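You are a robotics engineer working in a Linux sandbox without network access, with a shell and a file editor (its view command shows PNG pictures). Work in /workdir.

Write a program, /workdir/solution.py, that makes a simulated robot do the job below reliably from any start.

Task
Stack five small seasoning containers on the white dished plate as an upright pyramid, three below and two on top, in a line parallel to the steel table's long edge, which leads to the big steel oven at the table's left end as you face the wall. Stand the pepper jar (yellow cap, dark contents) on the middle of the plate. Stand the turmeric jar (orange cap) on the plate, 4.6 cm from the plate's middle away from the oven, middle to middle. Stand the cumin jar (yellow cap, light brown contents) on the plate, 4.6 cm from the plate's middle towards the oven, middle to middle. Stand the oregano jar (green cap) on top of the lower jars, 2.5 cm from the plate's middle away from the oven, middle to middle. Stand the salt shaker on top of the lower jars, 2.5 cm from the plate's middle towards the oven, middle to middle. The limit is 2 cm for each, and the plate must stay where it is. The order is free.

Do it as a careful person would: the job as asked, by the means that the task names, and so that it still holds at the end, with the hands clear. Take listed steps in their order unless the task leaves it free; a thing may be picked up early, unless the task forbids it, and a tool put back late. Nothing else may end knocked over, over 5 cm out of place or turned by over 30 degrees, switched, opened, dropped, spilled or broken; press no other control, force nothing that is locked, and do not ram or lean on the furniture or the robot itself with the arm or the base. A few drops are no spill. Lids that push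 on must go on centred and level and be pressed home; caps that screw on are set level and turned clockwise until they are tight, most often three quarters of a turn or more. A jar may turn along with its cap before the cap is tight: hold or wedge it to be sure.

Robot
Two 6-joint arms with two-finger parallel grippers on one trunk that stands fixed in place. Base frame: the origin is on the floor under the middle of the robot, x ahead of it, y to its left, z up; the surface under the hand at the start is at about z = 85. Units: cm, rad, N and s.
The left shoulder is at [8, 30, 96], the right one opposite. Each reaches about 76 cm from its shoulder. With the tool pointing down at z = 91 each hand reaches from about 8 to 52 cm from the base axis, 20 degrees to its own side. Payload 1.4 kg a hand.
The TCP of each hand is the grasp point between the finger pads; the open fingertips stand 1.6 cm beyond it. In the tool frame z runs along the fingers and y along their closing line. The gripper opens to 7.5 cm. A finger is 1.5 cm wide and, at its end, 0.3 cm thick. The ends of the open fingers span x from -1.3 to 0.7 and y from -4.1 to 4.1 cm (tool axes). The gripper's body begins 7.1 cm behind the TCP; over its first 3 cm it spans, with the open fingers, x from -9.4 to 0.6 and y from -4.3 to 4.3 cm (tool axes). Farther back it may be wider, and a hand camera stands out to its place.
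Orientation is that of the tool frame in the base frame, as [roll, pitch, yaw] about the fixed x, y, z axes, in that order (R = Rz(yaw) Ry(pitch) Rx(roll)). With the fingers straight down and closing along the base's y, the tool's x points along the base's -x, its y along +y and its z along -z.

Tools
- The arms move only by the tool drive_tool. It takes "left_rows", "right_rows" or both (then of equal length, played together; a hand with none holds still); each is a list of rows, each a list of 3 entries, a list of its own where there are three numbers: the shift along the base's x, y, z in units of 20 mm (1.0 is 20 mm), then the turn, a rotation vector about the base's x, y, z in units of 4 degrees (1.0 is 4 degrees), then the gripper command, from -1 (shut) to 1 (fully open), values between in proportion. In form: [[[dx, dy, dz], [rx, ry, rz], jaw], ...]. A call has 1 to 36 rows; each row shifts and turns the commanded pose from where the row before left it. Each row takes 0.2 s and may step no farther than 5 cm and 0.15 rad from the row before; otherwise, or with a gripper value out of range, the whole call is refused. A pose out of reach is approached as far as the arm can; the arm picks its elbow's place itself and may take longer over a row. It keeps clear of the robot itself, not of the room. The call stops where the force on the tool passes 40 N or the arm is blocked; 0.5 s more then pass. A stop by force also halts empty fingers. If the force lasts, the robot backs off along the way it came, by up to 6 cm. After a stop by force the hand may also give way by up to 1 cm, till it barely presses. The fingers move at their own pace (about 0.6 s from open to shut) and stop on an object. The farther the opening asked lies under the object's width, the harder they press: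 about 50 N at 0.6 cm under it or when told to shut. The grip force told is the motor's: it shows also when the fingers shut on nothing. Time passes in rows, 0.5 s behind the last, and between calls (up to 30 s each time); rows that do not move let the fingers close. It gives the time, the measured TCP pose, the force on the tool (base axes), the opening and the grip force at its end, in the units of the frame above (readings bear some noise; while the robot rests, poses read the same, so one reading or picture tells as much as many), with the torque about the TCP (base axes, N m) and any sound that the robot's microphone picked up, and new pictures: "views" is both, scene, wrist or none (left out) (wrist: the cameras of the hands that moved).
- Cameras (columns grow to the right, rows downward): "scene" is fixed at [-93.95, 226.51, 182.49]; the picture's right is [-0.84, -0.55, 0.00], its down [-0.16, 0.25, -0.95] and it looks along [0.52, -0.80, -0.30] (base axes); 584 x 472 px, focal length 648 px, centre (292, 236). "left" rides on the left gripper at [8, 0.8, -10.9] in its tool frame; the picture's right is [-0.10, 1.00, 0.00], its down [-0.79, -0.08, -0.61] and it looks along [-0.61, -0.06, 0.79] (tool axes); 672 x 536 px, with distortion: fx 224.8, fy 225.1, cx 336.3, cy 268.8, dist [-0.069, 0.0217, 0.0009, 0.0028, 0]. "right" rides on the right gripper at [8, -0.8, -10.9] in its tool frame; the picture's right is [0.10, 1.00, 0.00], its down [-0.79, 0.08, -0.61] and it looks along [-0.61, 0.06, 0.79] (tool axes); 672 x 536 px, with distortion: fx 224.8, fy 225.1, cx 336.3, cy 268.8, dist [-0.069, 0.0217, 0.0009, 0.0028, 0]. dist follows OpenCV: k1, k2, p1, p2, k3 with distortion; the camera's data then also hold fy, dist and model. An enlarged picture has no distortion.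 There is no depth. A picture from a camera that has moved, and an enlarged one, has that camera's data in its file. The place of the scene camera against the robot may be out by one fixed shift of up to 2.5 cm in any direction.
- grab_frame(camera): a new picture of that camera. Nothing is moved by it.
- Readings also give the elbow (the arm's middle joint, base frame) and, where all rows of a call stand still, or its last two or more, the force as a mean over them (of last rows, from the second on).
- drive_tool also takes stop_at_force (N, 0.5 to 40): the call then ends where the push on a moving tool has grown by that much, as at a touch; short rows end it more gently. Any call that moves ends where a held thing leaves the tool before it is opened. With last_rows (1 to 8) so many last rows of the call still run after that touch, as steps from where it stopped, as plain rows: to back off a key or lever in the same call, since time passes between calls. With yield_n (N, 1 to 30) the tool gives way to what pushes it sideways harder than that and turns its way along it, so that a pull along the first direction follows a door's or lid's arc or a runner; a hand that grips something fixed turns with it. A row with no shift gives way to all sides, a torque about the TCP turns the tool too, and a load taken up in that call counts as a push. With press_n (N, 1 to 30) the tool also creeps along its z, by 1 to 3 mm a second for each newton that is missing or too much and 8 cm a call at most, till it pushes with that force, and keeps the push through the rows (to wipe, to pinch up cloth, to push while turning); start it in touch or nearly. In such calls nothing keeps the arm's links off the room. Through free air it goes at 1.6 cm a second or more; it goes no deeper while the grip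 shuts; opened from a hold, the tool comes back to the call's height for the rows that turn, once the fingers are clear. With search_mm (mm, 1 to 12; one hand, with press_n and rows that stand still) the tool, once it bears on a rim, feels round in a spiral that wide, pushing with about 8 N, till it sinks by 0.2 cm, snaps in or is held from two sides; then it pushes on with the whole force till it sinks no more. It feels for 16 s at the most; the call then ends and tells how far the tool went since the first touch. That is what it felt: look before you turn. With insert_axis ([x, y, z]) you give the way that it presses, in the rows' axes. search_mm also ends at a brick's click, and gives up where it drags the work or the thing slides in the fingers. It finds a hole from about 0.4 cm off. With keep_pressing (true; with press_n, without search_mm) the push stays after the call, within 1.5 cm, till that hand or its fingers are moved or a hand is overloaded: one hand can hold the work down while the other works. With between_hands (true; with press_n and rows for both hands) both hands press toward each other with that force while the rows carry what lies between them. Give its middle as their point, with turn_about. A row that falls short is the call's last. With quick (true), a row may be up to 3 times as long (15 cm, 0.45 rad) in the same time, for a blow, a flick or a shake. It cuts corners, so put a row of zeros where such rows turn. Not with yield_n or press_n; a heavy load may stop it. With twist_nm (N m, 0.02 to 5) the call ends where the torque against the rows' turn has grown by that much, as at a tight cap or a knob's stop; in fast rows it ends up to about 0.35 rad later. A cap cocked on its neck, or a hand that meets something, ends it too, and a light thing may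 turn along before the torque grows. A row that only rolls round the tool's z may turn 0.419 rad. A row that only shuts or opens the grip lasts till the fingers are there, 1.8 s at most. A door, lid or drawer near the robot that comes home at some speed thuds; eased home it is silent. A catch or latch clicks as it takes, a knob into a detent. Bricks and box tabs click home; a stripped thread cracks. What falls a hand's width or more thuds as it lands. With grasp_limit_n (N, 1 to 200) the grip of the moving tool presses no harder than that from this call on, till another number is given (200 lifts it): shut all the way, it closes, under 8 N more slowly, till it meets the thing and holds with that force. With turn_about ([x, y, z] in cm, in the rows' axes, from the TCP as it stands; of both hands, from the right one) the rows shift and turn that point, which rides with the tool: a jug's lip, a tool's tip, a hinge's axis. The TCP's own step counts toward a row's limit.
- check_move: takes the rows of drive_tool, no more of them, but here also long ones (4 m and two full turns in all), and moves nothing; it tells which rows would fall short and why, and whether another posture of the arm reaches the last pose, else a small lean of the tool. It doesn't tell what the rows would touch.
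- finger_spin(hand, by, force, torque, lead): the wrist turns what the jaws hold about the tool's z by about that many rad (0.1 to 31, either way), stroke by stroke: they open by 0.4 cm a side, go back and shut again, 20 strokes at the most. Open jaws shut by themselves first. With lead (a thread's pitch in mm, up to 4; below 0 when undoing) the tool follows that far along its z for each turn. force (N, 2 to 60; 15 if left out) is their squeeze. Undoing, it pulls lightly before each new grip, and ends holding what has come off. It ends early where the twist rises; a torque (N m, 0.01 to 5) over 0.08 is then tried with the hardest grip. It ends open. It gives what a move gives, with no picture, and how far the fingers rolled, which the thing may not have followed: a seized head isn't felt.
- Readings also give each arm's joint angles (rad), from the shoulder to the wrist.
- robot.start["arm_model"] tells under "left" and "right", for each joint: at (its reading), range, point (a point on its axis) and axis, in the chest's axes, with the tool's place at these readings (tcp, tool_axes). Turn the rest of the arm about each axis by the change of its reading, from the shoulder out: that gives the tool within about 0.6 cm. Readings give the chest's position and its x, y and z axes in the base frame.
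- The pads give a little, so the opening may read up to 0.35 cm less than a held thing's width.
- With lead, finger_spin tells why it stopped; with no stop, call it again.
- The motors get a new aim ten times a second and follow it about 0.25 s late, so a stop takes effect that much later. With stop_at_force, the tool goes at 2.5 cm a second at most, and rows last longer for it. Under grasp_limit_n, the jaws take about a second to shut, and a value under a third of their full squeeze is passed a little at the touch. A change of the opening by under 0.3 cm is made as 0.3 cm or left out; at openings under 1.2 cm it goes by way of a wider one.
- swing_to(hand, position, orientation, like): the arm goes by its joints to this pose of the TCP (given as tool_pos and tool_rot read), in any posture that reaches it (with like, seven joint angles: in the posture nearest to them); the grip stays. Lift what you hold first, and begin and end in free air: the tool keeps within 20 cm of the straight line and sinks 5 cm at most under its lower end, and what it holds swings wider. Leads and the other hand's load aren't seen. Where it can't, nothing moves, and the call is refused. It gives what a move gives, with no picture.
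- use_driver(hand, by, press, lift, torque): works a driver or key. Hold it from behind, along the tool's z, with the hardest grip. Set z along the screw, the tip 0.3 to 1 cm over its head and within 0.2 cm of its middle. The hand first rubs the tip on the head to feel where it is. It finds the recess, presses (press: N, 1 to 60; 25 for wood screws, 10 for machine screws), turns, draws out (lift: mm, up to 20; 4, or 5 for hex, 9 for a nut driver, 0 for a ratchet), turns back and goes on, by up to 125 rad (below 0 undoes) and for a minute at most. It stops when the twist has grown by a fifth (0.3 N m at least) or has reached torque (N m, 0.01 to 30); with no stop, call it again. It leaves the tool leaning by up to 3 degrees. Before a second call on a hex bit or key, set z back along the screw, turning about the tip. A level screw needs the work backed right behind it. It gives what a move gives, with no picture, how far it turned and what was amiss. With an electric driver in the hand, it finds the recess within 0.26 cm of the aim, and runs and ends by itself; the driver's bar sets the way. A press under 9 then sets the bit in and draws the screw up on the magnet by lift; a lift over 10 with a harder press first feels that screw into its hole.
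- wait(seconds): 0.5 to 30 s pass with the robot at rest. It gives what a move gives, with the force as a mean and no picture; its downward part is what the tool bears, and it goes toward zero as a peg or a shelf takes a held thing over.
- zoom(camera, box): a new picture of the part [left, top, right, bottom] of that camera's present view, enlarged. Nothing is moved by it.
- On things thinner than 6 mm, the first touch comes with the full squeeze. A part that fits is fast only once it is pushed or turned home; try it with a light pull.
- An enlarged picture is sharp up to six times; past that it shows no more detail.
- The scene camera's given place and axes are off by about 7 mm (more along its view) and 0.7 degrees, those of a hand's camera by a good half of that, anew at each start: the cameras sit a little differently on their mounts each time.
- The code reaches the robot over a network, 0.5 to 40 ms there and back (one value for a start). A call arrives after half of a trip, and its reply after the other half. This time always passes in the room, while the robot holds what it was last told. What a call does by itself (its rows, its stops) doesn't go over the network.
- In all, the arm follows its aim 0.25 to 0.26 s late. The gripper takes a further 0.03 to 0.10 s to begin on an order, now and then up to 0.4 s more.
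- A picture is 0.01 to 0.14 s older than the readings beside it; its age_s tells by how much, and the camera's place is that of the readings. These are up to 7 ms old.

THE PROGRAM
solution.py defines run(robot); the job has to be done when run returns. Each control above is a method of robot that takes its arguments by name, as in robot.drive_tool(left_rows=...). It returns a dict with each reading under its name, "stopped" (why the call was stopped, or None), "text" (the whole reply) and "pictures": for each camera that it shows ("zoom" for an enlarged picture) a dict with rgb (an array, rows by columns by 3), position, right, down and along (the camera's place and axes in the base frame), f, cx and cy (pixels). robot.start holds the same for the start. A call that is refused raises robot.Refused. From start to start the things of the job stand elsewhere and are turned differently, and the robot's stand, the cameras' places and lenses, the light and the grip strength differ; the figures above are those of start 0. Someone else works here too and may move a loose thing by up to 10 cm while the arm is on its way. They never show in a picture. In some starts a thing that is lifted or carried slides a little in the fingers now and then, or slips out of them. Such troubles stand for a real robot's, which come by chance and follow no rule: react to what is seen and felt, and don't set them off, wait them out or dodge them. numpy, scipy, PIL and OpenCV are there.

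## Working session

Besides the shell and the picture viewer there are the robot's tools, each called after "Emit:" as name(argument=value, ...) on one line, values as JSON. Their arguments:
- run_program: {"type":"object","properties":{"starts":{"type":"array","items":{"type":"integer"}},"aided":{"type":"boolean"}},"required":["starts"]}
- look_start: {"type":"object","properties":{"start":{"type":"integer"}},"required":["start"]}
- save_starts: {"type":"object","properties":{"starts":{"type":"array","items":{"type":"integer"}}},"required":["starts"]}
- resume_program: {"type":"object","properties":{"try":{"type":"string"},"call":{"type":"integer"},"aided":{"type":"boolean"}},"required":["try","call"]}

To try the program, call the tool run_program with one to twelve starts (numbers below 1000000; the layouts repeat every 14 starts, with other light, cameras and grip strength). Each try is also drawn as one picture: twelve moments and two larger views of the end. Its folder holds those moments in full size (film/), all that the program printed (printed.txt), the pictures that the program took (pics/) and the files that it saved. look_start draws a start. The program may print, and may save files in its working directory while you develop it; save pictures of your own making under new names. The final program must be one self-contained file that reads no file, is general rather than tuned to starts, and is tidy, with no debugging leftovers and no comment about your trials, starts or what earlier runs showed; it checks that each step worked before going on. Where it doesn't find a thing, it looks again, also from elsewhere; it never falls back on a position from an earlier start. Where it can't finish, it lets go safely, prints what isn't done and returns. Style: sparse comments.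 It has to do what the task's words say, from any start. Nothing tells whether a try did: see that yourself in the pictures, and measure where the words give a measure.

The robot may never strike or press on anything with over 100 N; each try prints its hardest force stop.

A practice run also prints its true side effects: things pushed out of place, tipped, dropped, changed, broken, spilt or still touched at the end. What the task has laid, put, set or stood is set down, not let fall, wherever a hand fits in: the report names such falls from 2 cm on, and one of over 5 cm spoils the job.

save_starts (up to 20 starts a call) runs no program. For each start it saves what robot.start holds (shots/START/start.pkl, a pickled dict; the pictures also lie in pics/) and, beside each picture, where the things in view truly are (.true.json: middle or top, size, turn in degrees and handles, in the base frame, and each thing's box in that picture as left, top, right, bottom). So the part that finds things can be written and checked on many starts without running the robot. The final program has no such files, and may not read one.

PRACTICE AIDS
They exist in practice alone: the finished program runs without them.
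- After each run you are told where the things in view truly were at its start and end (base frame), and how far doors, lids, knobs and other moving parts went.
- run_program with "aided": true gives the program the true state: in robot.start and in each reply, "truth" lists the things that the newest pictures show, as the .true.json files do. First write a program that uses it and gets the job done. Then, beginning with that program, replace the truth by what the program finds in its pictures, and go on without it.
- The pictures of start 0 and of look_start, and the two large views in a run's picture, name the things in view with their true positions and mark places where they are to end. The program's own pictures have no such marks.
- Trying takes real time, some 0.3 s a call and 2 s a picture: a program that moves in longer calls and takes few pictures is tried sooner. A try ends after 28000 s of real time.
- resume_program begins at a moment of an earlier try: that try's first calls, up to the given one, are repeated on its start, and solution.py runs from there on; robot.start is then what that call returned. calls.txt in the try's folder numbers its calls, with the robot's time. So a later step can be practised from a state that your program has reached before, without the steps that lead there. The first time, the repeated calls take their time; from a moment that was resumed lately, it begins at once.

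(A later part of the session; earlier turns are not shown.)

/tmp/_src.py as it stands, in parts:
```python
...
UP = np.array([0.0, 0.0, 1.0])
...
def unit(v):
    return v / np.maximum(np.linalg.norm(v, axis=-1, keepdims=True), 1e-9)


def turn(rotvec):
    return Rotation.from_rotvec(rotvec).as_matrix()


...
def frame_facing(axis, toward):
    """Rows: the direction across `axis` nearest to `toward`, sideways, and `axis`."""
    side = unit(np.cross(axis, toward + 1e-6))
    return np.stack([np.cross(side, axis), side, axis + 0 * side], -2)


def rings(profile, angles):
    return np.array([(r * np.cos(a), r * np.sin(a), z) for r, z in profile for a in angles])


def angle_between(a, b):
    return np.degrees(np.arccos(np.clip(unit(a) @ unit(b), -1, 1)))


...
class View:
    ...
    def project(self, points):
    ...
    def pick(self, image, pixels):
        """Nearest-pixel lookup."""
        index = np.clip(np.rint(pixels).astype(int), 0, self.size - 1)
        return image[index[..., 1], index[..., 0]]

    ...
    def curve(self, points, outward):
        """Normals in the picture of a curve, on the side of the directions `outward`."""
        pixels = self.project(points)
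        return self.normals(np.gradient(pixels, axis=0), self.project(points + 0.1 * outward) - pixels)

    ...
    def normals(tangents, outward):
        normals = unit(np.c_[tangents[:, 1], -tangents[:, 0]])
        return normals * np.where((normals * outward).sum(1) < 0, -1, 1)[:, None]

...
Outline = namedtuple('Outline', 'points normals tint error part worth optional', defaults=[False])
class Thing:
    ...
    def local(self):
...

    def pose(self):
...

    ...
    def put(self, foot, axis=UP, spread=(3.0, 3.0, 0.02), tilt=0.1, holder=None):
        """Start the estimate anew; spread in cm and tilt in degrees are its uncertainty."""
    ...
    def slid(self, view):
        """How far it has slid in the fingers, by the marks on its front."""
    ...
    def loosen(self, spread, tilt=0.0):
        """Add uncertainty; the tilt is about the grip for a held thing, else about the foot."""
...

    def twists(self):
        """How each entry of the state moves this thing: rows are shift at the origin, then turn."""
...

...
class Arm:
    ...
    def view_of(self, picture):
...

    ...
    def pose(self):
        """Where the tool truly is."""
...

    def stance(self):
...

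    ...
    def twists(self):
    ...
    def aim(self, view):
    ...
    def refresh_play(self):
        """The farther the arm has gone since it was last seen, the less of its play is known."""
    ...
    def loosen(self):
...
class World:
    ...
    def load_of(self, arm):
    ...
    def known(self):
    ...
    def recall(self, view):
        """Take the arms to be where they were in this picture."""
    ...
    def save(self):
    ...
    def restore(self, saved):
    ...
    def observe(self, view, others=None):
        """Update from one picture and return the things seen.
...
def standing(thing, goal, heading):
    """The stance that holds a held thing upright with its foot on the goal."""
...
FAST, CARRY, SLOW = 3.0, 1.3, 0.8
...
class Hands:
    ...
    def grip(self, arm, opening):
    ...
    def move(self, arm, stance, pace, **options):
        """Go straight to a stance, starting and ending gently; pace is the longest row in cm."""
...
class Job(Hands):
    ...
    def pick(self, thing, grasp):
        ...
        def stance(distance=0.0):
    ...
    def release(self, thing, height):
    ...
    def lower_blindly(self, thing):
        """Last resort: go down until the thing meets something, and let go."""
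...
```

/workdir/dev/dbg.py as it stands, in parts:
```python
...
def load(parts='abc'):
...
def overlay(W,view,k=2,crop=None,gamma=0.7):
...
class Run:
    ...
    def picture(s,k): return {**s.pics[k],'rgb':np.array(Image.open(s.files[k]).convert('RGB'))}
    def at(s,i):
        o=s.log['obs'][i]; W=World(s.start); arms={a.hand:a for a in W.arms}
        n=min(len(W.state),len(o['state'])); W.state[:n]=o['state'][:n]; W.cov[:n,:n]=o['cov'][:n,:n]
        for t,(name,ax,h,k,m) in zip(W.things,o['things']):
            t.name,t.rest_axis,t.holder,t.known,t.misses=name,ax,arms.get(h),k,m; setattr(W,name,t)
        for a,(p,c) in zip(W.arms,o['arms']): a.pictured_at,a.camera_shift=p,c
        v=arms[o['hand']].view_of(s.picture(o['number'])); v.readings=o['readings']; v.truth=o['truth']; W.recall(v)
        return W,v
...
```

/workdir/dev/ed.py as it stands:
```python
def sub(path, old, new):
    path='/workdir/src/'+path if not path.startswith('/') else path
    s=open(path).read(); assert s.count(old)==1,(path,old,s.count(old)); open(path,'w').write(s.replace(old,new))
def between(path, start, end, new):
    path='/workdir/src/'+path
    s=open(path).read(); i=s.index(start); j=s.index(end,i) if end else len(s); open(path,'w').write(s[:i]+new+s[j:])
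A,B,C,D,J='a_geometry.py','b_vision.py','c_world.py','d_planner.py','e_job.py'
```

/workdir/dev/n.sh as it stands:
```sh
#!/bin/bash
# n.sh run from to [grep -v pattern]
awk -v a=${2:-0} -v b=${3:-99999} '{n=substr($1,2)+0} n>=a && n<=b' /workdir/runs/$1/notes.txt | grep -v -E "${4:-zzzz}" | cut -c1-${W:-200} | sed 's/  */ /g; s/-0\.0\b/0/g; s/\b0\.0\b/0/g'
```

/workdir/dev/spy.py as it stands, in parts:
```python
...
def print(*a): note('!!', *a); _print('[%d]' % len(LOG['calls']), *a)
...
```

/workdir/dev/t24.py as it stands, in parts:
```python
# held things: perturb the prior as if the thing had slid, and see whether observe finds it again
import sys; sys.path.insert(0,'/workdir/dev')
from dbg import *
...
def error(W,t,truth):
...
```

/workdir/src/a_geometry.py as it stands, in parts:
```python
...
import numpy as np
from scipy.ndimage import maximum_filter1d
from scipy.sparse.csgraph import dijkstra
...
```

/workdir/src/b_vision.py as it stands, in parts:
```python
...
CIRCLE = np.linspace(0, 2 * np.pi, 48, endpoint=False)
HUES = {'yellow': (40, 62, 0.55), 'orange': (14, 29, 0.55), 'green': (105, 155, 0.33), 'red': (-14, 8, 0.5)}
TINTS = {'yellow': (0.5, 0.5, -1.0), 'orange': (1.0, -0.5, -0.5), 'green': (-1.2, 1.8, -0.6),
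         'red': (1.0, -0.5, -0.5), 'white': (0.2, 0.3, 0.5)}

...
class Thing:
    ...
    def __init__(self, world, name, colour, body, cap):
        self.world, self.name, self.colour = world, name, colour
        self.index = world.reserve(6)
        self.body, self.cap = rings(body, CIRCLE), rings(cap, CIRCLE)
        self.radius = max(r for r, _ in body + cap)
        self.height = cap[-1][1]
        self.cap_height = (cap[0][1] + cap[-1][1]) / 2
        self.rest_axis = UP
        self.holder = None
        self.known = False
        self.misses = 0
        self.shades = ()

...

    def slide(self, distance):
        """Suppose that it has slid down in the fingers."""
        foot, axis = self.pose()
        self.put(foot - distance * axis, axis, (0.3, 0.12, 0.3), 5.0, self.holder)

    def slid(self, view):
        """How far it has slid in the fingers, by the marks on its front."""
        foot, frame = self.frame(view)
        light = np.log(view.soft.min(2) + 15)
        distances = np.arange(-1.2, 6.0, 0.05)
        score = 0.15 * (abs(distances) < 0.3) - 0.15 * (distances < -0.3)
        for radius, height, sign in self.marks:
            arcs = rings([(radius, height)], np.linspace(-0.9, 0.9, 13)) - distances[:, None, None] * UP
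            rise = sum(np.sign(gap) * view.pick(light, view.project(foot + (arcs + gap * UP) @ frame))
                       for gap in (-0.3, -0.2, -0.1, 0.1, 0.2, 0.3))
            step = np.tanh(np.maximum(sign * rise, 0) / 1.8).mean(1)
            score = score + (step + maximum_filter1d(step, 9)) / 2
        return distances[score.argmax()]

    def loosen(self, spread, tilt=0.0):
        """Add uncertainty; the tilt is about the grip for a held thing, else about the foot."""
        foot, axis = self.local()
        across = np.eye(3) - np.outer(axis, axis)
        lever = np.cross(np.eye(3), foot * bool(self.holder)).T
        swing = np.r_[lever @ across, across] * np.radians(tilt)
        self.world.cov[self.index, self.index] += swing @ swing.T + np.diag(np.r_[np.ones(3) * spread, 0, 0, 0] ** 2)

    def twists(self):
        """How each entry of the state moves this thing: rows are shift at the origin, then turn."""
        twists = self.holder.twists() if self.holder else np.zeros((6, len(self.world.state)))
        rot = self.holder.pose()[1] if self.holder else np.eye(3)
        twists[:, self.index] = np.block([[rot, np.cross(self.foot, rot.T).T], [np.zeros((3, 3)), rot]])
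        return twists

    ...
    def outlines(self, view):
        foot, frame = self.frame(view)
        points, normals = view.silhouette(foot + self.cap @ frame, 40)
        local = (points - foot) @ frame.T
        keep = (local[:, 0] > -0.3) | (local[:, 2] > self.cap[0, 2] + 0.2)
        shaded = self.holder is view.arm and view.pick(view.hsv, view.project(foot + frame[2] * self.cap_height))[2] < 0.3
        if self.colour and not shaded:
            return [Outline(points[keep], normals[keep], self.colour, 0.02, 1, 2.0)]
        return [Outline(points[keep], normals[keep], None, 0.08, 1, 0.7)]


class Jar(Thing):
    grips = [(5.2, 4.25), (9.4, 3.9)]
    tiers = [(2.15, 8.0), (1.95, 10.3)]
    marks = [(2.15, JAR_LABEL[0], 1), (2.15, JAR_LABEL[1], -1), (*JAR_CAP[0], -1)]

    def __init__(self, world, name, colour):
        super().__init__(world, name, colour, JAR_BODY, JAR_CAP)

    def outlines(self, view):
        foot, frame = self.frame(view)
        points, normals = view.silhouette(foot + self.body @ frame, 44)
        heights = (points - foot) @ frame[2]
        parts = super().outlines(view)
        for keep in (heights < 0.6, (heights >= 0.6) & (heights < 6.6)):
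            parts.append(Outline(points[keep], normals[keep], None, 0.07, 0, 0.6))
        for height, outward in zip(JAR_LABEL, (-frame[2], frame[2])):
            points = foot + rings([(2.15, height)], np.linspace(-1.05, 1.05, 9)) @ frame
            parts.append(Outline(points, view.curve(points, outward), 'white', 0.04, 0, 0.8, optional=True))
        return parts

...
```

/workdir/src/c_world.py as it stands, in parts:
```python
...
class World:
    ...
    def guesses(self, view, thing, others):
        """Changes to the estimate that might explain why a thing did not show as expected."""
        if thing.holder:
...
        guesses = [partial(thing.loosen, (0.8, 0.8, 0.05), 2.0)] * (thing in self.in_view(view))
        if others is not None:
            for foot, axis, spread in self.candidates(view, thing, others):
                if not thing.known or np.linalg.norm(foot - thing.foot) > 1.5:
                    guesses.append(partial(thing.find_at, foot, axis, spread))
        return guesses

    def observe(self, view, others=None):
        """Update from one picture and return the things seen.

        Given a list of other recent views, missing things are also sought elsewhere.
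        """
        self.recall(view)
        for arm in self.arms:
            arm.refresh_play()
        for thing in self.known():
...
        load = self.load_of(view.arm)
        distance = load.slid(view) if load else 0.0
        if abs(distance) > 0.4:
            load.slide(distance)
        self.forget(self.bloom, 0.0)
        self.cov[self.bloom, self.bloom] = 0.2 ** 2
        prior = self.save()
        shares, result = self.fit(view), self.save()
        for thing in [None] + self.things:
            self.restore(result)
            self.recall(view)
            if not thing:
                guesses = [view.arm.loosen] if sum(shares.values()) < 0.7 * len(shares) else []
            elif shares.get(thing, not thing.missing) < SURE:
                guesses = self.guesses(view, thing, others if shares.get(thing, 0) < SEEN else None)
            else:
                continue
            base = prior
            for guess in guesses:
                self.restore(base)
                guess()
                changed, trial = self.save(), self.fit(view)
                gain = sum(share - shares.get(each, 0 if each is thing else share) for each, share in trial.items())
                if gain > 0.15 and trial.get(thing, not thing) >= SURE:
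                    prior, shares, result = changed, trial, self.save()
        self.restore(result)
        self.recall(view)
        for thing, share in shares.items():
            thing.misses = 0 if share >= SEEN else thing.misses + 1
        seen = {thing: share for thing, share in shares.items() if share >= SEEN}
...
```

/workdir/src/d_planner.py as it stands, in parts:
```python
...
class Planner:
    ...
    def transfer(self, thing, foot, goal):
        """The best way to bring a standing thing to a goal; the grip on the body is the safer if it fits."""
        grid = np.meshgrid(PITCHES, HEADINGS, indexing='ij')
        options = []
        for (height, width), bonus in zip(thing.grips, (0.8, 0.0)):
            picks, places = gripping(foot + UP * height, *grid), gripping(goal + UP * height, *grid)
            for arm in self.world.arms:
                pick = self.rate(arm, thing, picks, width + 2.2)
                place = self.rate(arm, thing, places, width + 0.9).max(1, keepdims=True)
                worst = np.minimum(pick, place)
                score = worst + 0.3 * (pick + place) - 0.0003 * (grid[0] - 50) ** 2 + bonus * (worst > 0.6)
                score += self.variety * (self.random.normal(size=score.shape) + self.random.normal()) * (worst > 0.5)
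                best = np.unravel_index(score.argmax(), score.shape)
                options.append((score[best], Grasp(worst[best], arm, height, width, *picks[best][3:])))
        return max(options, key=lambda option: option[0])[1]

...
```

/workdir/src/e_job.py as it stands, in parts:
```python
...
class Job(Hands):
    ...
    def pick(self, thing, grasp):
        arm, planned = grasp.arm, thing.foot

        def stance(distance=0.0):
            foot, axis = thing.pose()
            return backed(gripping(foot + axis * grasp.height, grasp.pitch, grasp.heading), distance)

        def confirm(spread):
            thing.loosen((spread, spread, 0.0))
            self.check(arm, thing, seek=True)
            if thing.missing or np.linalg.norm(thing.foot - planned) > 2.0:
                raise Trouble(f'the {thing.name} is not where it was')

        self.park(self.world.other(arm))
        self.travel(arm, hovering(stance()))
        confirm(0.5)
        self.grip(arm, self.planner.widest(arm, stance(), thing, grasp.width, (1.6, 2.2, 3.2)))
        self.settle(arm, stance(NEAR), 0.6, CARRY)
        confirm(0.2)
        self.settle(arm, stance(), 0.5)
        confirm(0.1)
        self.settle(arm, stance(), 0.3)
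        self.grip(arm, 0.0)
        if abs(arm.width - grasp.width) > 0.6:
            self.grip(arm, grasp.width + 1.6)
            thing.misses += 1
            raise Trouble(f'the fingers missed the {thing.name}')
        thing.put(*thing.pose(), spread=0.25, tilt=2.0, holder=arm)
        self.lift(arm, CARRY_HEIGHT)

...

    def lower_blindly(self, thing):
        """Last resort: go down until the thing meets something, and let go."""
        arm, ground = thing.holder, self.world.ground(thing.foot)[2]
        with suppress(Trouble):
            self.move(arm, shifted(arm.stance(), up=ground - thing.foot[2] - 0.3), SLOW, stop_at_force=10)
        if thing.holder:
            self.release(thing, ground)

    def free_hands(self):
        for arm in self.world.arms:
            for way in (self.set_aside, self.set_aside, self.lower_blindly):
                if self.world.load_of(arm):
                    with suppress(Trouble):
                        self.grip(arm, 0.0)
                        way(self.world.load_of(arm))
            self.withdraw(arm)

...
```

```bash
cd /workdir && W=170 dev/n.sh 014_start102 104 118 "sweep|widest"; echo ...; W=170 dev/n.sh 014_start102 184 200 "sweep|widest|withdraw"; echo =====;  W=170 dev/n.sh 014_start110 160 176 "sweep|widest|withdraw"
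```

```text
[104 149s] drive l 6 [64.56 22.27 90.76 60.63 -5.96] w 4.18 F [1.4, 0.1, -3.1] 
[105 151s] drive l 5 [65.2 22.21 92.69 63.46 -6.22] w 3.6 F [0.1, 0.6, -3.6] 
[105 151s] >> place (cumin,,(pepper),1.)
[106 151s] obs 44 l pep 0.8 0.1,0.7,0 | cum* 0.9 1.4,0.5,-0.2 t2/2 | tur 1.0 0.1,0.9,0 | ore 0.9 0.3,1.1,0 | sal 0.8 -0.4,0.8,0 | tim 0.9 0.1,1.0,0
[107 153s] drive l 6 [65.1 22.12 94.42 62.68 -6.26] w 3.6 F [1.1, -0.1, -3.6] 
[107 153s] delivery (cumin,[66.66 9.59 85.62]) -> (0.6,-60.)
[107 153s] route (left,[ 66.68 11.68 96.3 65.31 -60. ],cumin) -> [[ 70.37 19.2 95.92 64.63 -40.03] [ 66.68 11.68 96.3 65.31 -60. ]]
[108 159s] drive l 27 [ 70.66 19.13 96.72 65.76 -39.71] w 3.6 F [-8.6, -0.6, -2.7] 
[109 159s] obs 45 l pep 0.9 0,0.7,0 | cum* 0.8 0.9,-0.3,0 t3/4 | tur 0.9 0,0.9,0 | pla 1.0 0,0.9,0
[110 163s] drive l 17 [ 66.78 11.81 96.58 65.67 -59.65] w 3.6 F [1.6, 1.5, -0.2] 
[111 163s] obs 46 l pep 0.8 0,0.8,0 | cum* 0.8 0.4,-0.6,-0.1 t1/4 | tur 1.0 0,0.9,0 | tim 1.0 0.1,1.0,0 | pla 0.9 0,0.9,0
[112 163s] obs 47 r z pep 1.0 0,0.8,0 | cum* 0.2 0.4,-0.7,0 t1/4 | tur 0.9 0,0.9,0 | sal 0.8 -0.4,0.8,0 | tim 1.0 0,1.0,0 | pla 1.0 0,0.9,0
[113 166s] drive l 7 [ 66.7 10.38 94.18 65.46 -60.36] w 3.6 F [2.8, 0.1, 1.0] 
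[114 166s] obs 48 l pep 0.3 -0.1,0.8,0 | cum* 0.4 0.3,-0.7,-2.7 t1/4 | tur 0.7 -0.1,0.9,0 | tim 1.0 -0.1,1.0,0 | pla 0.7 0,0.9,0
[115 166s] obs 49 r z pep 1.0 -0.1,0.8,0 | cum* 0.3 0.3,-0.7,-2.7 t1/4 | tur 1.0 -0.1,0.9,0 | sal 0.7 -0.4,0.8,0 | tim 1.0 -0.1,1.1,0 | pla 0.8 0,0.9,0
[115 166s] !! the cumin is not seen in the hand
[116 170s] drive l 2 [ 66.71 10.35 94.16 65.45 -60.41] w 3.6 F [1.5, 0.1, 1.0] 
[116 170s] >> set_aside (cumin)
[116 170s] delivery (cumin,[62.97 19.68 85. ]) -> (1.38,-12.)
[116 170s] >> place (cumin,)
[117 170s] obs 50 l pep 0.5 -0.1,0.8,0 | cum* 0.4 0.6,-1.1,-2.6 t2/4 | tur 1.0 -0.1,0.9,0 | tim 1.0 -0.1,1.0,0 | pla 0.8 0,0.9,0
[118 173s] drive l 9 [ 66.62 10.37 97.83 65.24 -60.37] w 3.6 F [-15.3, 1.2, -4.3] 
[118 173s] delivery (cumin,[62.97 19.68 85. ]) -> (1.38,-12.)
[118 173s] route (left,[ 62.4 20.11 97.33 63.9 -12. ],cumin) -> [[ 54.79 17.18 97.83 64.38 -34.85] [ 62.4 20.11 97.33 63.9 -12. ]]
...
[184 269s] drive r 11 [ 66.54 -17.88 97.82 74.93 12.01] w 7.07 F [-4.4, -0.9, -0.2] 
[185 269s] obs 79 r pep 1.0 -0.1,0.8,0 | tur 0.8 -0.1,0.9,0 | ore 0.7 0.2,1.0,0 t1/0 | tim 1.0 -0.2,1.1,0
[186 272s] drive r 11 [ 70.1 -17.16 94.38 75.06 12.03] w 7.07 F [-1.8, -0.9, -0.2] 
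[187 272s] obs 80 r tur 0.9 -0.1,0.9,0 | ore 0.7 0.3,1.0,0 t1/0 | tim 1.0 -0.2,1.1,0
[188 275s] drive r 2 [ 70.21 -17.11 94.45 75.36 12.09] w 3.83 F [-4.4, -0.4, 0.7] 
[189 276s] drive r 6 [ 69.88 -17.2 94.64 72.78 12.12] w 3.83 F [0.1, 0.4, -4.1] 
[190 278s] drive r 5 [ 70.15 -17.05 96.19 74.53 12.29] w 3.83 F [-0.9, 0.4, -4.0] 
[190 278s] >> place (oregano,,(pepper,turmeric),-1.)
[191 278s] obs 81 r tur 0.9 -0.1,0.9,0 | ore* 0.8 0.2,1.1,0 t2/1 | tim 1.0 -0.2,1.1,0
[191 278s] delivery (oregano,[66.47 2.34 95.89]) -> (1.15,24.)
[191 278s] route (right,[ 66.32 0.43 107.47 76.26 24. ],oregano) -> [[ 67.2 -9.8 95.98 74.23 15.13] [ 67.56 -5.04 107.47 76.26 25.79] [ 66.32 0.43 107.
[192 280s] drive r 11 [ 68.51 -12.43 97.91 76.93 14.26] w 0.9 F [3.8, 1.6, 1.4] stopped in row 7 (right hand): the held thing left the tool; the commanded pose i
[192 280s] !! the oregano slipped out
[193 281s] drive l 2 [ 35.98 38.09 111.7 56.58 -29.87] w 7.5 F [0.2, 0.3, -0.1] 
[194 283s] drive r 7 [ 68.62 -12.33 101.62 76.29 14.39] w 0 F [0.1, 0.1, -2.3] 
[195 285s] drive r 2 [ 68.63 -12.36 101.71 76.29 14.39] w 7.5 F [-0.4, -0.1, -1.0] 
[195 285s] route (right,[ 36. -38. 111. 56. 30.]) -> [[ 36. -38. 111. 56. 30.]]
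[196 290s] drive r 23 [ 36.02 -38.23 111.78 56.58 29.8 ] w 7.5 F [-1.5, 3.8, -3.3] 
[197 290s] obs 82 l pep 0.9 -0.1,0.9,0 | cum 0.9 -0.2,0.8,0 | tur 1.0 -0.1,1.0,0 | ore 0.8 -0.2,1.5,0 | sal 1.0 -0.5,0.7,0 | tim 1.0 | pla 1.0 -0.1,0.9,
[198 290s] obs 83 r pep 1.0 -0.1,0.8,0 | cum 1.0 -0.3,0.8,0 | tur 0.9 -0.1,1.0,0 | ore 0.6 0,1.3,0 | sal 0.8 -0.5,0.7,0 | tim 0.9 | pla 1.0 -0.1,0.9
[198 290s] transfer (oregano,[ 68.88 -15.51 84.99],[66.48 2.36 95.89]) -> (1.1,right,9.4,3.9,75.,12.)
[198 290s] >> pick (oregano,(1.1,right,9.4,3.9,75.,12.))
[198 290s] route (right,[ 62.23 -16.93 104.55 75. 12. ]) -> [[ 62.23 -16.93 104.55 75. 12. ]]
[199 295s] drive r 19 [ 62.14 -16.84 104.85 75.52 12.29] w 7.5 F [-6.0, -1.8, -1.1] 
[200 295s] obs 84 r pep 1.0 -0.1,0.8,0 | cum 1.0 -0.2,0.8,0 | tur 0.9 -0.1,1.0,0 | ore 0.8 0.3,1.1,0 | tim 1.0 -0.2,1.1,0
=====
[160 208s] drive r 2 [ 36.36 -38.46 111.77 56.6 29.83] w 7.51 F [-1.5, 3.7, -2.8] 
[160 208s] route (left,[ 36. 38. 111. 56. -30.]) -> [[ 36. 38. 111. 56. -30.]]
[161 211s] drive l 12 [ 36.13 38.29 111.03 56.18 -30.07] w 7.51 F [0.9, -1.6, -1.0] 
[161 211s] transfer (salt,[46.5 51.22 85.02],[55.94 26.59 95.9 ]) -> (0.95,left,4.2,3.9,47.,30.)
[161 211s] >> pick (salt,(0.95,left,4.2,3.9,47.,30.))
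[161 211s] route (left,[ 40.61 47.82 102.5 47. 30. ]) -> [[ 40.61 47.82 102.5 47. 30. ]]
[162 216s] drive l 21 [ 40.68 47.72 102.78 47.75 29.77] w 7.51 F [-3.8, -1.5, -2.7] 
[163 216s] obs 73 l pep 1.0 -0.1,-1.0,0 | cum 1.0 0,-1.0,0 | sal 0.9 0.5,-0.9,0 | tim 1.0 0,-1.3,0 | pla 1.0 0,-1.0,0
[164 217s] drive l 2 [ 40.85 47.82 102.82 47.93 30.19] w 7.09 F [-2.1, -0.3, 0.4] 
[165 220s] drive l 14 [43. 49.08 92.58 46.92 29.88] w 7.09 F [0.3, 0.4, 1.5] 
[166 220s] obs 74 l cum 1.0 0,-1.0,0 | sal 0.8 0.5,-0.8,0 | tim 1.0 0,-1.3,0
[167 223s] drive l 12 [46.25 51. 89.08 46.62 29.86] w 7.09 F [-4.4, -2.6, 0.8] 
[168 223s] obs 75 l sal 0.6 0.6,-0.8,0 | tim 1.0 0,-1.3,0
[169 224s] drive l 2 [46.66 51.02 89.34 47.07 29.89] w 7.09 F [-0.7, -0.7, 0.4] 
[170 226s] drive l 2 [46.75 51.13 89.45 47.52 30.05] w 3.74 F [-1.0, -1.1, 0.2] 
[171 228s] drive l 6 [46.12 50.8 90.61 45.17 29.96] w 3.74 F [1.8, 0.4, -2.7] 
[172 230s] drive l 4 [46.79 51.19 91.66 47.67 30.17] w 3.74 F [0.8, 0.3, -2.3] 
[172 230s] >> place (salt,,(pepper,cumin),1.)
[173 230s] obs 76 l sal* 0.7 0.4,-1.0,0.2 t2/0 | tim 1.0 0,-1.3,0
[173 230s] delivery (salt,[55.92 26.57 95.9 ]) -> (0.08,-60.)
[173 230s] !! the salt has to be taken anew
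[174 230s] drive l 2 [46.75 51.28 91.62 47.67 30.25] w 3.74 F [1.3, 0, -3.1] 
[174 230s] >> set_aside (salt)
[174 230s] delivery (salt,[46.63 50.82 85. ]) -> (1.34,30.)
[174 230s] >> place (salt,)
[175 230s] obs 77 l sal* 0.7 0.4,-1.0,0.2 t2/0 | tim 1.0 0,-1.2,0
[175 230s] delivery (salt,[46.63 50.82 85. ]) -> (1.34,30.)
[175 230s] route (left,[46.9 50.97 91.48 45.47 30. ],salt) -> [[46.9 50.97 91.48 45.47 30. ]]
[176 230s] obs 78 l sal* 0.7 0.4,-1.0,0.2 t3/0 | tim 1.0 0,-1.2,0
```

```bash
cd /workdir && python - <<'EOF'
import sys; sys.path.insert(0,'/workdir/dev')
from ed import *
between(B,"    def slide(self, distance):","    def slid(self",'''    def take(self, arm):
        self.put(*self.pose(), spread=0.25, tilt=2.0, holder=arm)
        self.as_taken = self.local()

    def recall_hold(self, view=None):
        """Go back to how it was taken, and to how far it has slid from there in a picture."""
        pos, rot = self.holder.pose()
        self.put(pos + rot @ self.as_taken[0], rot @ self.as_taken[1], 0.25, 3.0, self.holder)
        if view:
            self.slide(self.slid(view))

    def slide(self, distance):
        self.world.state[self.index][:3] -= distance * self.local()[1]
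        self.loosen((0.08, 0.08, 0.2), 2.0)

''')
between(B,"    def loosen(self, spread, tilt=0.0):","    def twists(self):",'''    def loosen(self, spread, tilt=0.0):
        """Add uncertainty. For a held thing the last spread is along its axis, and the tilt is about the grip."""
        foot, axis = self.local()
        frame, arm = (frame_facing(axis, np.array([0.0, 1.0, 0.0])), foot) if self.holder else (np.eye(3), np.zeros(3))
        across = np.eye(3) - np.outer(axis, axis)
        swing = np.r_[np.cross(np.eye(3), arm).T @ across, across] * np.radians(tilt)
        shift = np.r_[frame.T * spread, np.zeros((3, 3))]
        self.world.cov[self.index, self.index] += swing @ swing.T + shift @ shift.T

''')
between(B,"        shaded = self.holder is view.arm","\n\nclass Jar",'''        if self.holder is not view.arm:
            return [Outline(points[keep], normals[keep], self.colour, *((0.02, 1, 2.0) if self.colour else (0.08, 1, 0.7)))]
        # Between the fingers a cap is in the shade.
        keep = local[:, 2] > self.cap[0, 2] + 0.2
        rim = foot + rings([self.cap[0, ::2]], FRONT) @ frame
        return [Outline(points[keep], normals[keep], None, 0.08, 1, 0.7),
                Outline(rim, view.curve(rim, -frame[2]), 'dark', 0.08, 1, 0.7, optional=True)]
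''')
sub(B,"np.linspace(-1.05, 1.05, 9)","FRONT")
sub(B,"HUES = {","FRONT = np.linspace(-1.05, 1.05, 9)\nHUES = {")
sub(B,"'white': (0.2, 0.3, 0.5)}","'white': (0.2, 0.3, 0.5), 'dark': (-0.2, -0.3, -0.5)}")
sub(B,"        self.holder = None\n","        self.holder = self.as_taken = None\n")
sub(C,'''            return [partial(thing.slide, distance) for distance in (0.0, 1.0, 2.0, 3.0)]
''','''            return [partial(thing.recall_hold, view), partial(thing.loosen, 0.3, 6.0)]
''')
sub(C,'''            arm.refresh_play()
        for thing in self.known():
            thing.loosen((0.13, 0.05, 0.13) if thing.holder else (0.03, 0.03, 0.0), 2.5 if thing.holder else 0.0)
''','''            arm.refresh_play()
        view.arm.aim(view)
        for thing in self.known():
            thing.loosen(*(((0.05, 0.05, 0.15), 2.0) if thing.holder else ((0.03, 0.03, 0.0), 0.0)))
''')
sub(C,'''                self.restore(base)
                guess()''','''                self.restore(base)
                self.recall(view)
                guess()''')
sub(J,"        thing.put(*thing.pose(), spread=0.25, tilt=2.0, holder=arm)\n","        thing.take(arm)\n")
between(J,"    def lower_blindly","    def free_hands",'''    def lower_blindly(self, thing):
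        """Last resort: it hangs no higher than it was taken, so go down that far or until it meets something."""
        arm, ground = thing.holder, self.world.ground(thing.foot)
        thing.recall_hold()
        end = standing(thing, ground - 0.2 * UP, arm.stance()[4])
        with suppress(Trouble):
            self.move(arm, np.r_[end[:2], arm.stance()[2], end[3:]], SLOW)
            for _ in range(2):
                self.move(arm, end, SLOW, stop_at_force=25)
        if thing.holder:
            self.release(thing, ground[2])

''')
sub(D,'''                score = worst + 0.3 * (pick + place) - ''','''                leeway = np.maximum(minimum_filter1d(place, 3, axis=0), 0)
                score = worst + 0.3 * (pick + leeway) - ''')
sub(A,"import maximum_filter1d","import maximum_filter1d, minimum_filter1d")
EOF
python - <<'EOF'
p='/workdir/dev/dbg.py'; s=open(p).read()
s=s.replace("""        for a,(p,c) in zip(W.arms,o['arms'])""","""        for k,t in enumerate(W.things):
            if t.holder:
                j=i
                while s.log['obs'][j-1]['things'][k][2]: j-=1
                st=s.log['obs'][j]['state'][t.index]; t.as_taken=(st[:3],turn(st[3:])@s.log['obs'][j]['things'][k][1])
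        for a,(p,c) in zip(W.arms,o['arms'])""")
open(p,'w').write(s)
EOF
cat > dev/t27.py <<'EOF'
# replay each carry (all observations while a thing is held) with the present code; compare with the truth
import sys; sys.path.insert(0,'/workdir/dev')
from t24 import *
def job(run):
    R=Run(run); O=R.log['obs']; out=[]; W=None
    for i,o in enumerate(O):
        held=[k for k,t in enumerate(o['things']) if t[2]]
        if not held: W=None; continue
        if W is None:
            W,v=R.at(i); first=i; rows=[]; out.append((run,i,o['things'][held[0]][0],rows))
        else:
            v={a.hand:a for a in W.arms}[o['hand']].view_of(R.picture(o['number'])); v.readings=o['readings']; v.truth=o['truth']
        t=W.things[held[0]]; W.observe(v); e=error(W,t,v.truth)
        ref=[error(W,x,v.truth) for x in W.known() if x is not t and x in W.shares]; ref=[r for r in ref if r is not None]
        if ref: out[-1]=out[-1][:4]+(np.median(ref,0),)
        tl=[x['tilt'] for x in v.truth if e is not None and 'centre' in x and np.allclose(t.foot+t.pose()[1]*(4.4 if t.name=='salt' else 5)-x['centre'],e)]
        if e is not None and len(out[-1])>4: rows.append((i,v.arm is t.holder,W.shares.get(t,-1),e-out[-1][4],angle_between(t.pose()[1],UP)-(tl[0] if tl else 0)))
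    return out
if __name__=='__main__':
    runs=[r for r in sorted(os.listdir('/workdir/runs')) if r[:3] in sys.argv[1].split(',') or r in sys.argv[1].split(',')]
    res=[r for r in sum(Pool(2).map(job,runs,1),[]) if r[3]]
    for own in (1,0):
        rows=[x for r in res for x in r[3] if x[1]==own]; e=np.array([x[3] for x in rows]); sh=np.array([x[2] for x in rows])
        print('own' if own else 'other',len(rows),'rms',np.sqrt((e**2).mean(0)),'>.6:',(np.linalg.norm(e,axis=1)>.6).sum(),'share',sh[sh>=0].mean().round(2),'<.4:',((sh<.4)&(sh>=0)).sum(),'tilt rms %.1f'%np.sqrt(np.mean([x[4]**2 for x in rows])))
    last=np.array([r[3][-1][3] for r in res]); print('last rms',np.sqrt((last**2).mean(0)),'max',abs(last).max(0))
    for r in res:
        if max(np.linalg.norm(x[3]) for x in r[3])>0.8 or min(x[2] for x in r[3] if x[2]>=0)<.4:
            print(r[0],r[2],' '.join('%d%s:%.1f/%.1f'%(x[0],'' if x[1] else 'z',x[2],np.linalg.norm(x[3])) for x in r[3]))
EOF
time python dev/t27.py 013,014
```

```text
own 626 rms [0.24 0.23 0.27] >.6: 26 share 0.84 <.4: 0 tilt rms 1.5
other 371 rms [0.19 0.18 0.26] >.6: 5 share 0.91 <.4: 5 tilt rms 0.8
last rms [0.23 0.14 0.27] max [2.03 0.88 2.59]
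013_start15 cumin 46:0.9/0.9 47z:1.0/0.2 48:0.8/0.2 49:0.8/0.2 50:0.8/0.2 51z:1.0/0.1 52:0.8/0.2 53z:1.0/0.1 54:0.8/0.3 55z:1.0/0.2 56:0.8/0.1 57z:1.0/0.2
014_start100 turmeric 29:0.8/0.7 30:0.8/0.5 31:0.8/0.7 32z:1.0/0.4 33:0.8/0.8 34z:1.0/0.4 35:0.9/0.8 36z:1.0/0.4 37:0.8/0.8 38z:0.6/0.4 39:0.9/0.8 40z:1.0/0.4
014_start102 cumin 44:0.9/1.4 45:0.8/1.4 46:0.7/1.6 47z:0.2/1.6 48:0.6/3.0 49z:0.2/3.0 50:0.5/3.0 51:0.7/3.3 52:0.7/3.2 53:0.7/3.1 54z:0.1/3.1 55:0.6/3.0 56z:0.1/3.0 57:0.7/3.4 58z:0.2/3.4
real	4m13.711s
user	8m22.763s
sys	0m0.885s
```

```bash
cd /workdir && python - <<'EOF'
import sys; sys.path.insert(0,'/workdir/dev')
from t24 import *
R=Run('014_start102'); ims=[]
W,v=R.at(43); t=W.cumin; W.observe(v); print(error(W,t,v.truth)); ims.append(overlay(W,v,2,(230,0,440,400)))
W,v=R.at(44); t=W.load_of(v.arm); print(t.local(),t.slid(v),error(W,t,v.truth)); ims.append(overlay(W,v,2,(230,0,440,400))); W.observe(v); print(t.local(),error(W,t,v.truth)); ims.append(overlay(W,v,2,(230,0,440,400)))
W,v=R.at(47); ims.append(cv2.resize(overlay(W,v,1),(1000,800)))
Image.fromarray(np.hstack(ims)).save('/tmp/o.png')
EOF
```

```text
[ 0.18  0.71 -0.01]
(array([ 4.95, -0.02,  2.49]), array([-0.9 ,  0.  , -0.44])) 1.950000000000003 [1.32 0.68 2.11]
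(array([ 6.84, -0.15,  3.45]), array([-0.9 ,  0.  , -0.43])) [ 1.35  0.47 -0.15]
```

View /tmp/o.png

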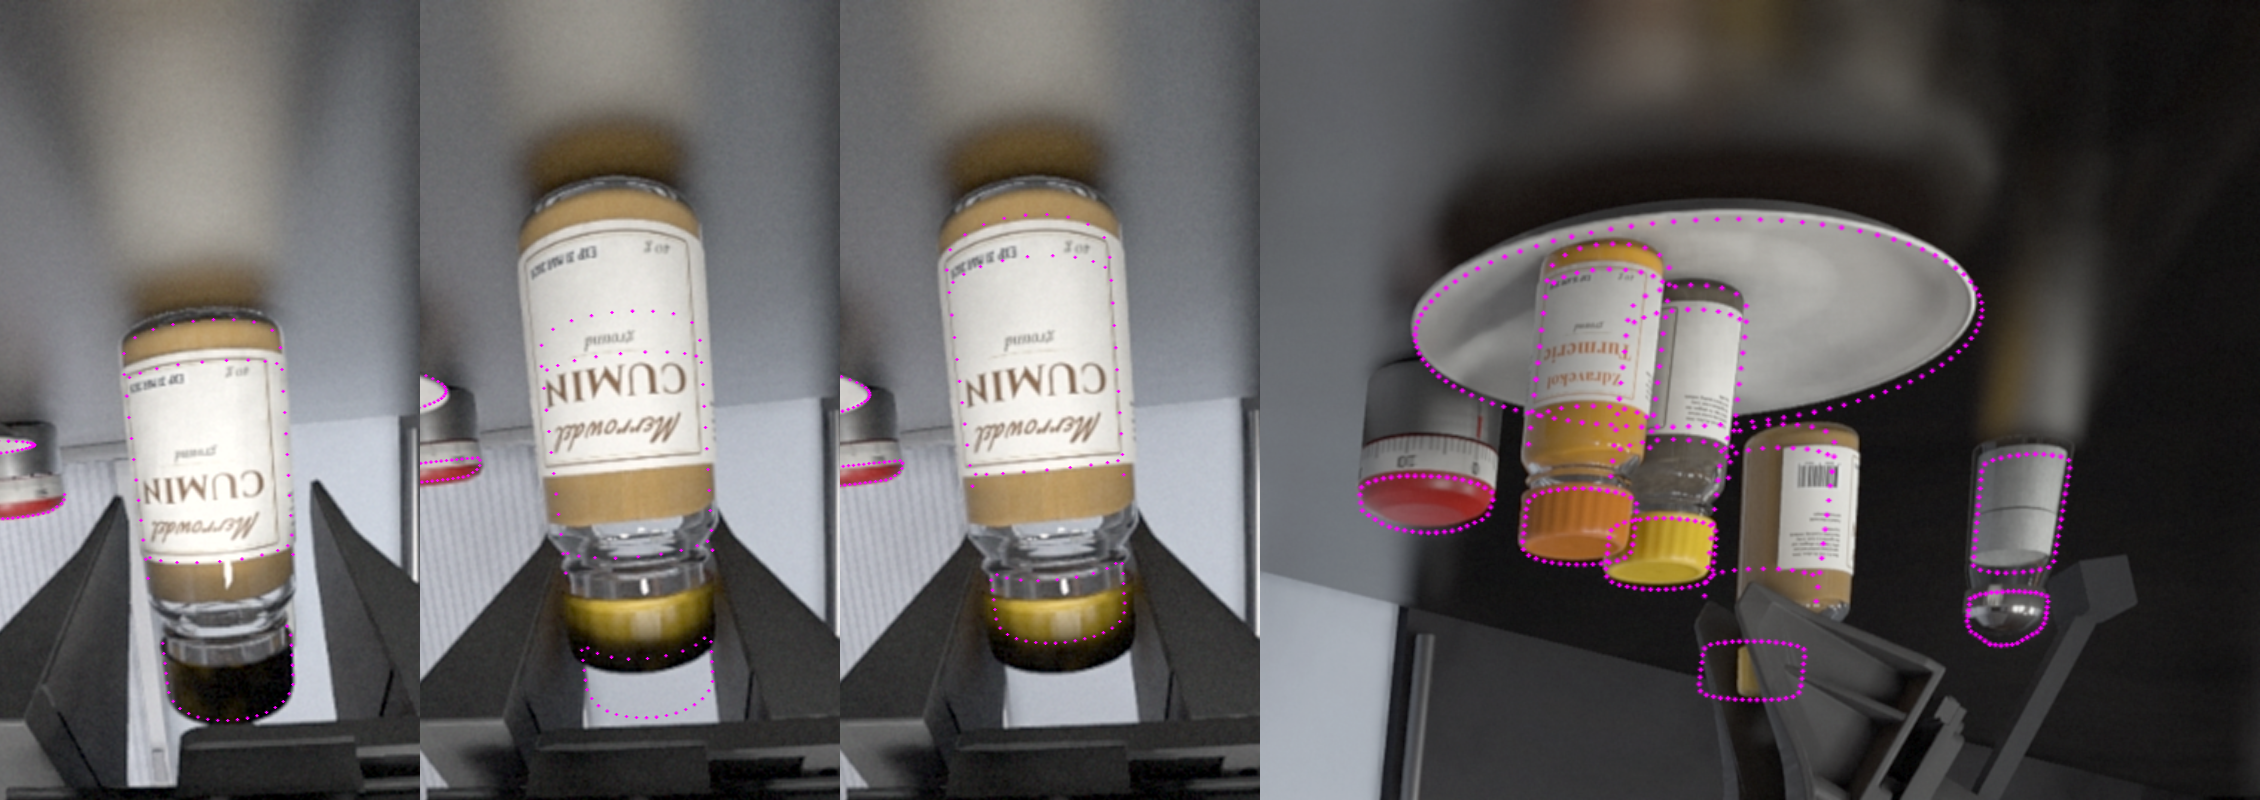

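```bash
cd /workdir && python - <<'EOF'
import sys; sys.path.insert(0,'/workdir/dev')
from ed import *
between(B,"    def recall_hold","    def loosen(self, spread",'''    def recall_hold(self, view=None):
        """Go back to how it was taken, and on to where it has slid in a picture."""
        pos, rot = self.holder.pose()
        self.put(pos + rot @ self.as_taken[0], rot @ self.as_taken[1], 0.25, 3.0, self.holder)
        if view:
            self.follow_slide(view)

    def follow_slide(self, view):
        """Search the plane between the fingers for the shift at which the marks on its front show best."""
        foot, frame = self.frame(view)
        rot = self.holder.pose()[1]
        ahead, down = np.meshgrid(np.arange(-2.4, 2.5, 0.2), np.arange(-1.2, 6.0, 0.1))
        shifts = ahead[..., None] * unit(np.cross(rot[:, 1], frame[2])) - down[..., None] * frame[2]
        light = np.log(view.soft.min(2) + 15).astype(np.float32)
        score = 0.15 * (np.hypot(ahead, down) < 0.35) - 0.15 * (down < -0.35) - 0.1 * abs(ahead)
        for radius, height, sign in self.marks:
            arcs = foot + shifts[:, :, None] + rings([(radius, height)], FRONT) @ frame
            rise = sum(np.sign(gap) * view.pick(light, view.project(arcs + gap * frame[2])) for gap in (-0.28, -0.17, -0.06, 0.06, 0.17, 0.28))
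            step = np.tanh(np.maximum(sign * rise, 0) / 1.8).mean(-1)
            score += (step + maximum_filter1d(step, 3, axis=0)) / 2
        shift = shifts.reshape(-1, 3)[score.argmax()]
        if np.linalg.norm(shift) > 0.45:
            self.world.state[self.index][:3] += shift @ rot
            self.loosen((0.25, 0.08, 0.2), 2.5)
        return shift

''')
sub(C,'''        load = self.load_of(view.arm)
        distance = load.slid(view) if load else 0.0
        if abs(distance) > 0.4:
            load.slide(distance)
''','''        if self.load_of(view.arm):
            self.load_of(view.arm).follow_slide(view)
''')
EOF
cat > dev/t26.py <<'EOF'
# follow_slide() on logged own-camera views (prior: fitted state), as is and with a made-up slide
import sys; sys.path.insert(0,'/workdir/dev')
from t24 import *
def job(run):
    R=Run(run); out=[]; rng=np.random.default_rng(0)
    for i,o in enumerate(R.log['obs']):
        if not [t for t in o['things'] if t[2]==o['hand']]: continue
        W,v=R.at(i); t=W.load_of(v.arm); e=error(W,t,v.truth)
        ref=[error(W,x,v.truth) for x in W.known() if x is not t]; ref=[r for r in ref if r is not None]
        if e is None or not ref: continue
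        e=e-np.median(ref,0); h=np.radians(v.arm.stance()[4]); loc=lambda x:np.array([x[0]*np.cos(h)+x[1]*np.sin(h),x[2]])
        s=W.save(); sh=t.follow_slide(v); W.restore(s)
        d=np.array([np.cos(h),np.sin(h),0])*rng.uniform(-1.3,1.3)+UP*rng.uniform(.6,2.2); W.state[t.index][:3]+=d@v.arm.pose()[1]
        sh2=t.follow_slide(v)+d
        out.append((run,i,t.name,loc(sh),loc(-e),loc(sh2),v.arm.stance()[3]))
    return out
if __name__=='__main__':
    runs=[r for r in sorted(os.listdir('/workdir/runs')) if r[:3] in sys.argv[1].split(',')]
    res=sum(Pool(2).map(job,runs,1),[])
    ok=[r for r in res if np.linalg.norm(r[4])<.5]
    d=np.array([r[3] for r in ok]); print(len(d),'still: triggered',(np.linalg.norm(d,axis=1)>.45).sum(),'>.8',(np.linalg.norm(d,axis=1)>.8).sum())
    d=np.array([r[5]-r[4] for r in ok]); print('made up: mean',d.mean(0),'rms',np.sqrt((d**2).mean(0)),'>.6',(np.linalg.norm(d,axis=1)>.6).sum(),'>1',(np.linalg.norm(d,axis=1)>1).sum())
    for r in [r for r in res if np.linalg.norm(r[4])>1 or np.linalg.norm(r[3]-r[4])>.8 or np.linalg.norm(r[5]-r[4])>1.0][:int(sys.argv[2])]: print(r[0][4:],*r[1:3],'found',r[3],'true',r[4],'made up',r[5],'pitch %.0f'%r[6])
EOF
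time python dev/t26.py 012,013,014 60
```

```text
708 still: triggered 14 >.8 13
made up: mean [-0.1  0. ] rms [0.44 0.21] >.6 36 >1 21
start1 47 cumin found [-0.41 -1.8 ] true [-0.51 -1.92] made up [-0.32 -1.78] pitch 55
start1 82 salt found [ 0.01 -0.1 ] true [-0.06 -0.11] made up [-3.45  1.29] pitch 51
start2 29 turmeric found [-0.6  -0.01] true [-1.44 -0.18] made up [-0.66  0.03] pitch 52
start2 32 turmeric found [-1.   -0.39] true [0.06 0.  ] made up [-0.93 -0.32] pitch 51
start2 33 turmeric found [ 0.  -0.1] true [0.26 0.18] made up [-3.61 -1.12] pitch 52
start2 37 turmeric found [-2.4 -0.8] true [ 0.38 -0.01] made up [-2.1  -0.79] pitch 52
start2 39 turmeric found [-2.2  -0.61] true [0.32 0.13] made up [0.3  0.07] pitch 51
start2 41 turmeric found [-2.4  -0.61] true [0.35 0.15] made up [-1.91 -0.67] pitch 51
start3 87 salt found [ 0.22 -0.69] true [-0.27 -0.01] made up [ 0.44 -0.81] pitch 49
start11 15 pepper found [-1.16 -2.52] true [-0.68 -2.83] made up [-1.19 -2.49] pitch 52
start11 16 pepper found [-1.    0.19] true [-0.26 -0.13] made up [-1.19  0.33] pitch 49
start15 45 cumin found [-1.  -1.2] true [-0.74 -1.34] made up [-0.91 -1.23] pitch 55
start15 46 cumin found [-0.21  0.19] true [-1.65  1.32] made up [-1.91  1.33] pitch 50
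start15 48 cumin found [-0.21  0.19] true [-1.86  1.34] made up [-1.92  1.41] pitch 50
start15 49 cumin found [-2.01  1.19] true [-1.81  1.11] made up [-2.15  1.25] pitch 48
start15 50 cumin found [-2.   1.2] true [-1.72  1.04] made up [-2.13  1.3 ] pitch 48
start15 52 cumin found [-2.19  1.21] true [-2.09  1.18] made up [-2.44  1.34] pitch 49
start15 54 cumin found [-2.    1.21] true [-1.68  1.18] made up [-0.87  1.28] pitch 48
start15 56 cumin found [-1.99  1.22] true [-1.85  1.09] made up [-2.21  1.24] pitch 48
start15 95 salt found [-0.63 -1.79] true [-0.94 -1.99] made up [-0.73 -1.8 ] pitch 54
start15 96 salt found [-1.55 -1.55] true [-1.11 -1.78] made up [-1.23 -1.6 ] pitch 54
start15 97 salt found [-1.62 -2.38] true [-1.73 -2.61] made up [-1.42 -2.4 ] pitch 52
start15 98 salt found [-1.17 -2.61] true [-1.03 -2.7 ] made up [-1.23 -2.52] pitch 52
start5 30 turmeric found [-0.6  0. ] true [-1.  -0.1] made up [-0.61 -0.01] pitch 55
start5 62 oregano found [ 0. -0.] true [-0.69  0.65] made up [0.05 0.04] pitch 75
start100 29 turmeric found [-0.2 -0. ] true [-1.14 -0.11] made up [-0.47  0.04] pitch 52
start100 30 turmeric found [-1.39 -0.42] true [-0.07 -0.09] made up [-1.38 -0.45] pitch 53
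start100 35 turmeric found [-0.2 -0.1] true [0.48 0.01] made up [-3.41 -1.02] pitch 53
start100 37 turmeric found [-2.4  -0.81] true [0.41 0.19] made up [0.05 0.03] pitch 52
start100 39 turmeric found [-2.  -0.6] true [0.55 0.08] made up [-2.1  -0.59] pitch 52
start101 73 salt found [ 0.2 -0.1] true [-0.63 -0.09] made up [ 0.32 -0.07] pitch 51
start102 44 cumin found [-1.4 -2.1] true [-1.28 -2.12] made up [-1.31 -2.18] pitch 64
start102 45 cumin found [-1.6  -0.11] true [-1.14  0.02] made up [ 3.73 -2.41] pitch 66
start102 46 cumin found [-1.6  -0.11] true [-1.78 -0.01] made up [-1.51 -0.07] pitch 66
start102 48 cumin found [-1.4  -0.11] true [-1.54  0.08] made up [-1.5  -0.09] pitch 65
start102 50 cumin found [0.2 0. ] true [-1.61  2.7 ] made up [-1.35  2.55] pitch 65
start102 51 cumin found [ 1.  -0.1] true [-1.95  2.69] made up [ 1.06 -0.11] pitch 64
start102 52 cumin found [ 0. -0.] true [-2.69  2.9 ] made up [0.09 0.03] pitch 60
start102 53 cumin found [ 1.6  -0.19] true [-2.6   2.88] made up [ 1.53 -0.23] pitch 56
start102 55 cumin found [ 1.6 -0.2] true [-2.64  2.96] made up [ 1.38 -0.19] pitch 56
start102 57 cumin found [0.2 0. ] true [-2.76  2.97] made up [ 0.66 -0.26] pitch 51
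start103 48 cumin found [ 0. -0.] true [ 0.95 -0.48] made up [ 0.11 -0.08] pitch 43
start103 64 oregano found [-0.2  0. ] true [-0.36  0.83] made up [-0.09  0.02] pitch 75
start103 65 oregano found [2.27 0.82] true [-1.96  2.82] made up [-0.19  2.02] pitch 76
start103 66 oregano found [2.4  0.28] true [-0.21  2.39] made up [0.32 1.92] pitch 62
start103 68 oregano found [2.4  0.27] true [-1.    2.99] made up [2.94 0.06] pitch 61
start104 16 pepper found [-0.78 -3.4 ] true [-0.62 -3.54] made up [-1.17 -3.27] pitch 52
start104 18 pepper found [-1.2   0.28] true [-0.51 -0.01] made up [-1.5   0.44] pitch 52
start104 19 pepper found [-1.2  0.3] true [-0.49 -0.13] made up [-1.48  0.39] pitch 51
start104 32 turmeric found [-1.39 -0.34] true [-0.33 -0.11] made up [-1.47 -0.35] pitch 50
start104 33 turmeric found [-0.2  0.1] true [-0.14  0.05] made up [-3.64 -0.79] pitch 49
start104 39 turmeric found [-2.  -0.6] true [-0.04 -0.07] made up [1.09 2.97] pitch 50
start104 81 salt found [ 0.03 -2.7 ] true [-0.14 -2.84] made up [-0.2  -2.58] pitch 57
start106 30 turmeric found [ 0. -0.] true [-0.18 -0.01] made up [-1.43  0.03] pitch 45
start108 30 turmeric found [-0.2  0. ] true [-0.   -0.16] made up [0.93 0.35] pitch 59
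start108 32 turmeric found [ 0. -0.] true [0.2  0.07] made up [-1.53 -0.54] pitch 58
start108 35 turmeric found [ 0. -0.] true [0.15 0.15] made up [-2.81 -1.21] pitch 60
start108 39 turmeric found [-1.8 -1. ] true [ 0.26 -0.17] made up [-1.91 -0.98] pitch 60
start108 41 turmeric found [-2. -1.] true [ 0.22 -0.06] made up [1.29 0.37] pitch 60
start108 43 turmeric found [-1.59 -0.81] true [ 0.14 -0.03] made up [-1.3  -0.77] pitch 60
real	0m39.911s
user	1m16.055s
sys	0m2.341s
```

```bash
cd /workdir && cat > /tmp/d.py <<'EOF'
import sys; sys.path.insert(0,'/workdir/dev')
from t24 import *
ims=[]
for a in sys.argv[1:]:
    run,i=a.split(':'); R=Run(run); W,v=R.at(int(i)); t=W.load_of(v.arm)
    for k in (0,1):
        if k: t.follow_slide(v)
        im=overlay(W,v,2,(255,70,415,380),gamma=0.7).copy(); cv2.putText(im,a[4:],(3,15),0,.5,(255,255,0)); ims.append(im)
ims+=[ims[0]*0]*(-len(ims)%6)
Image.fromarray(np.vstack([np.hstack(ims[k:k+6]) for k in range(0,len(ims),6)])).save('/tmp/o.png')
EOF
python /tmp/d.py 012_start2:37 014_start100:39 014_start108:41 014_start104:32 014_start104:18 012_start3:87
```

```text
(no output)
```

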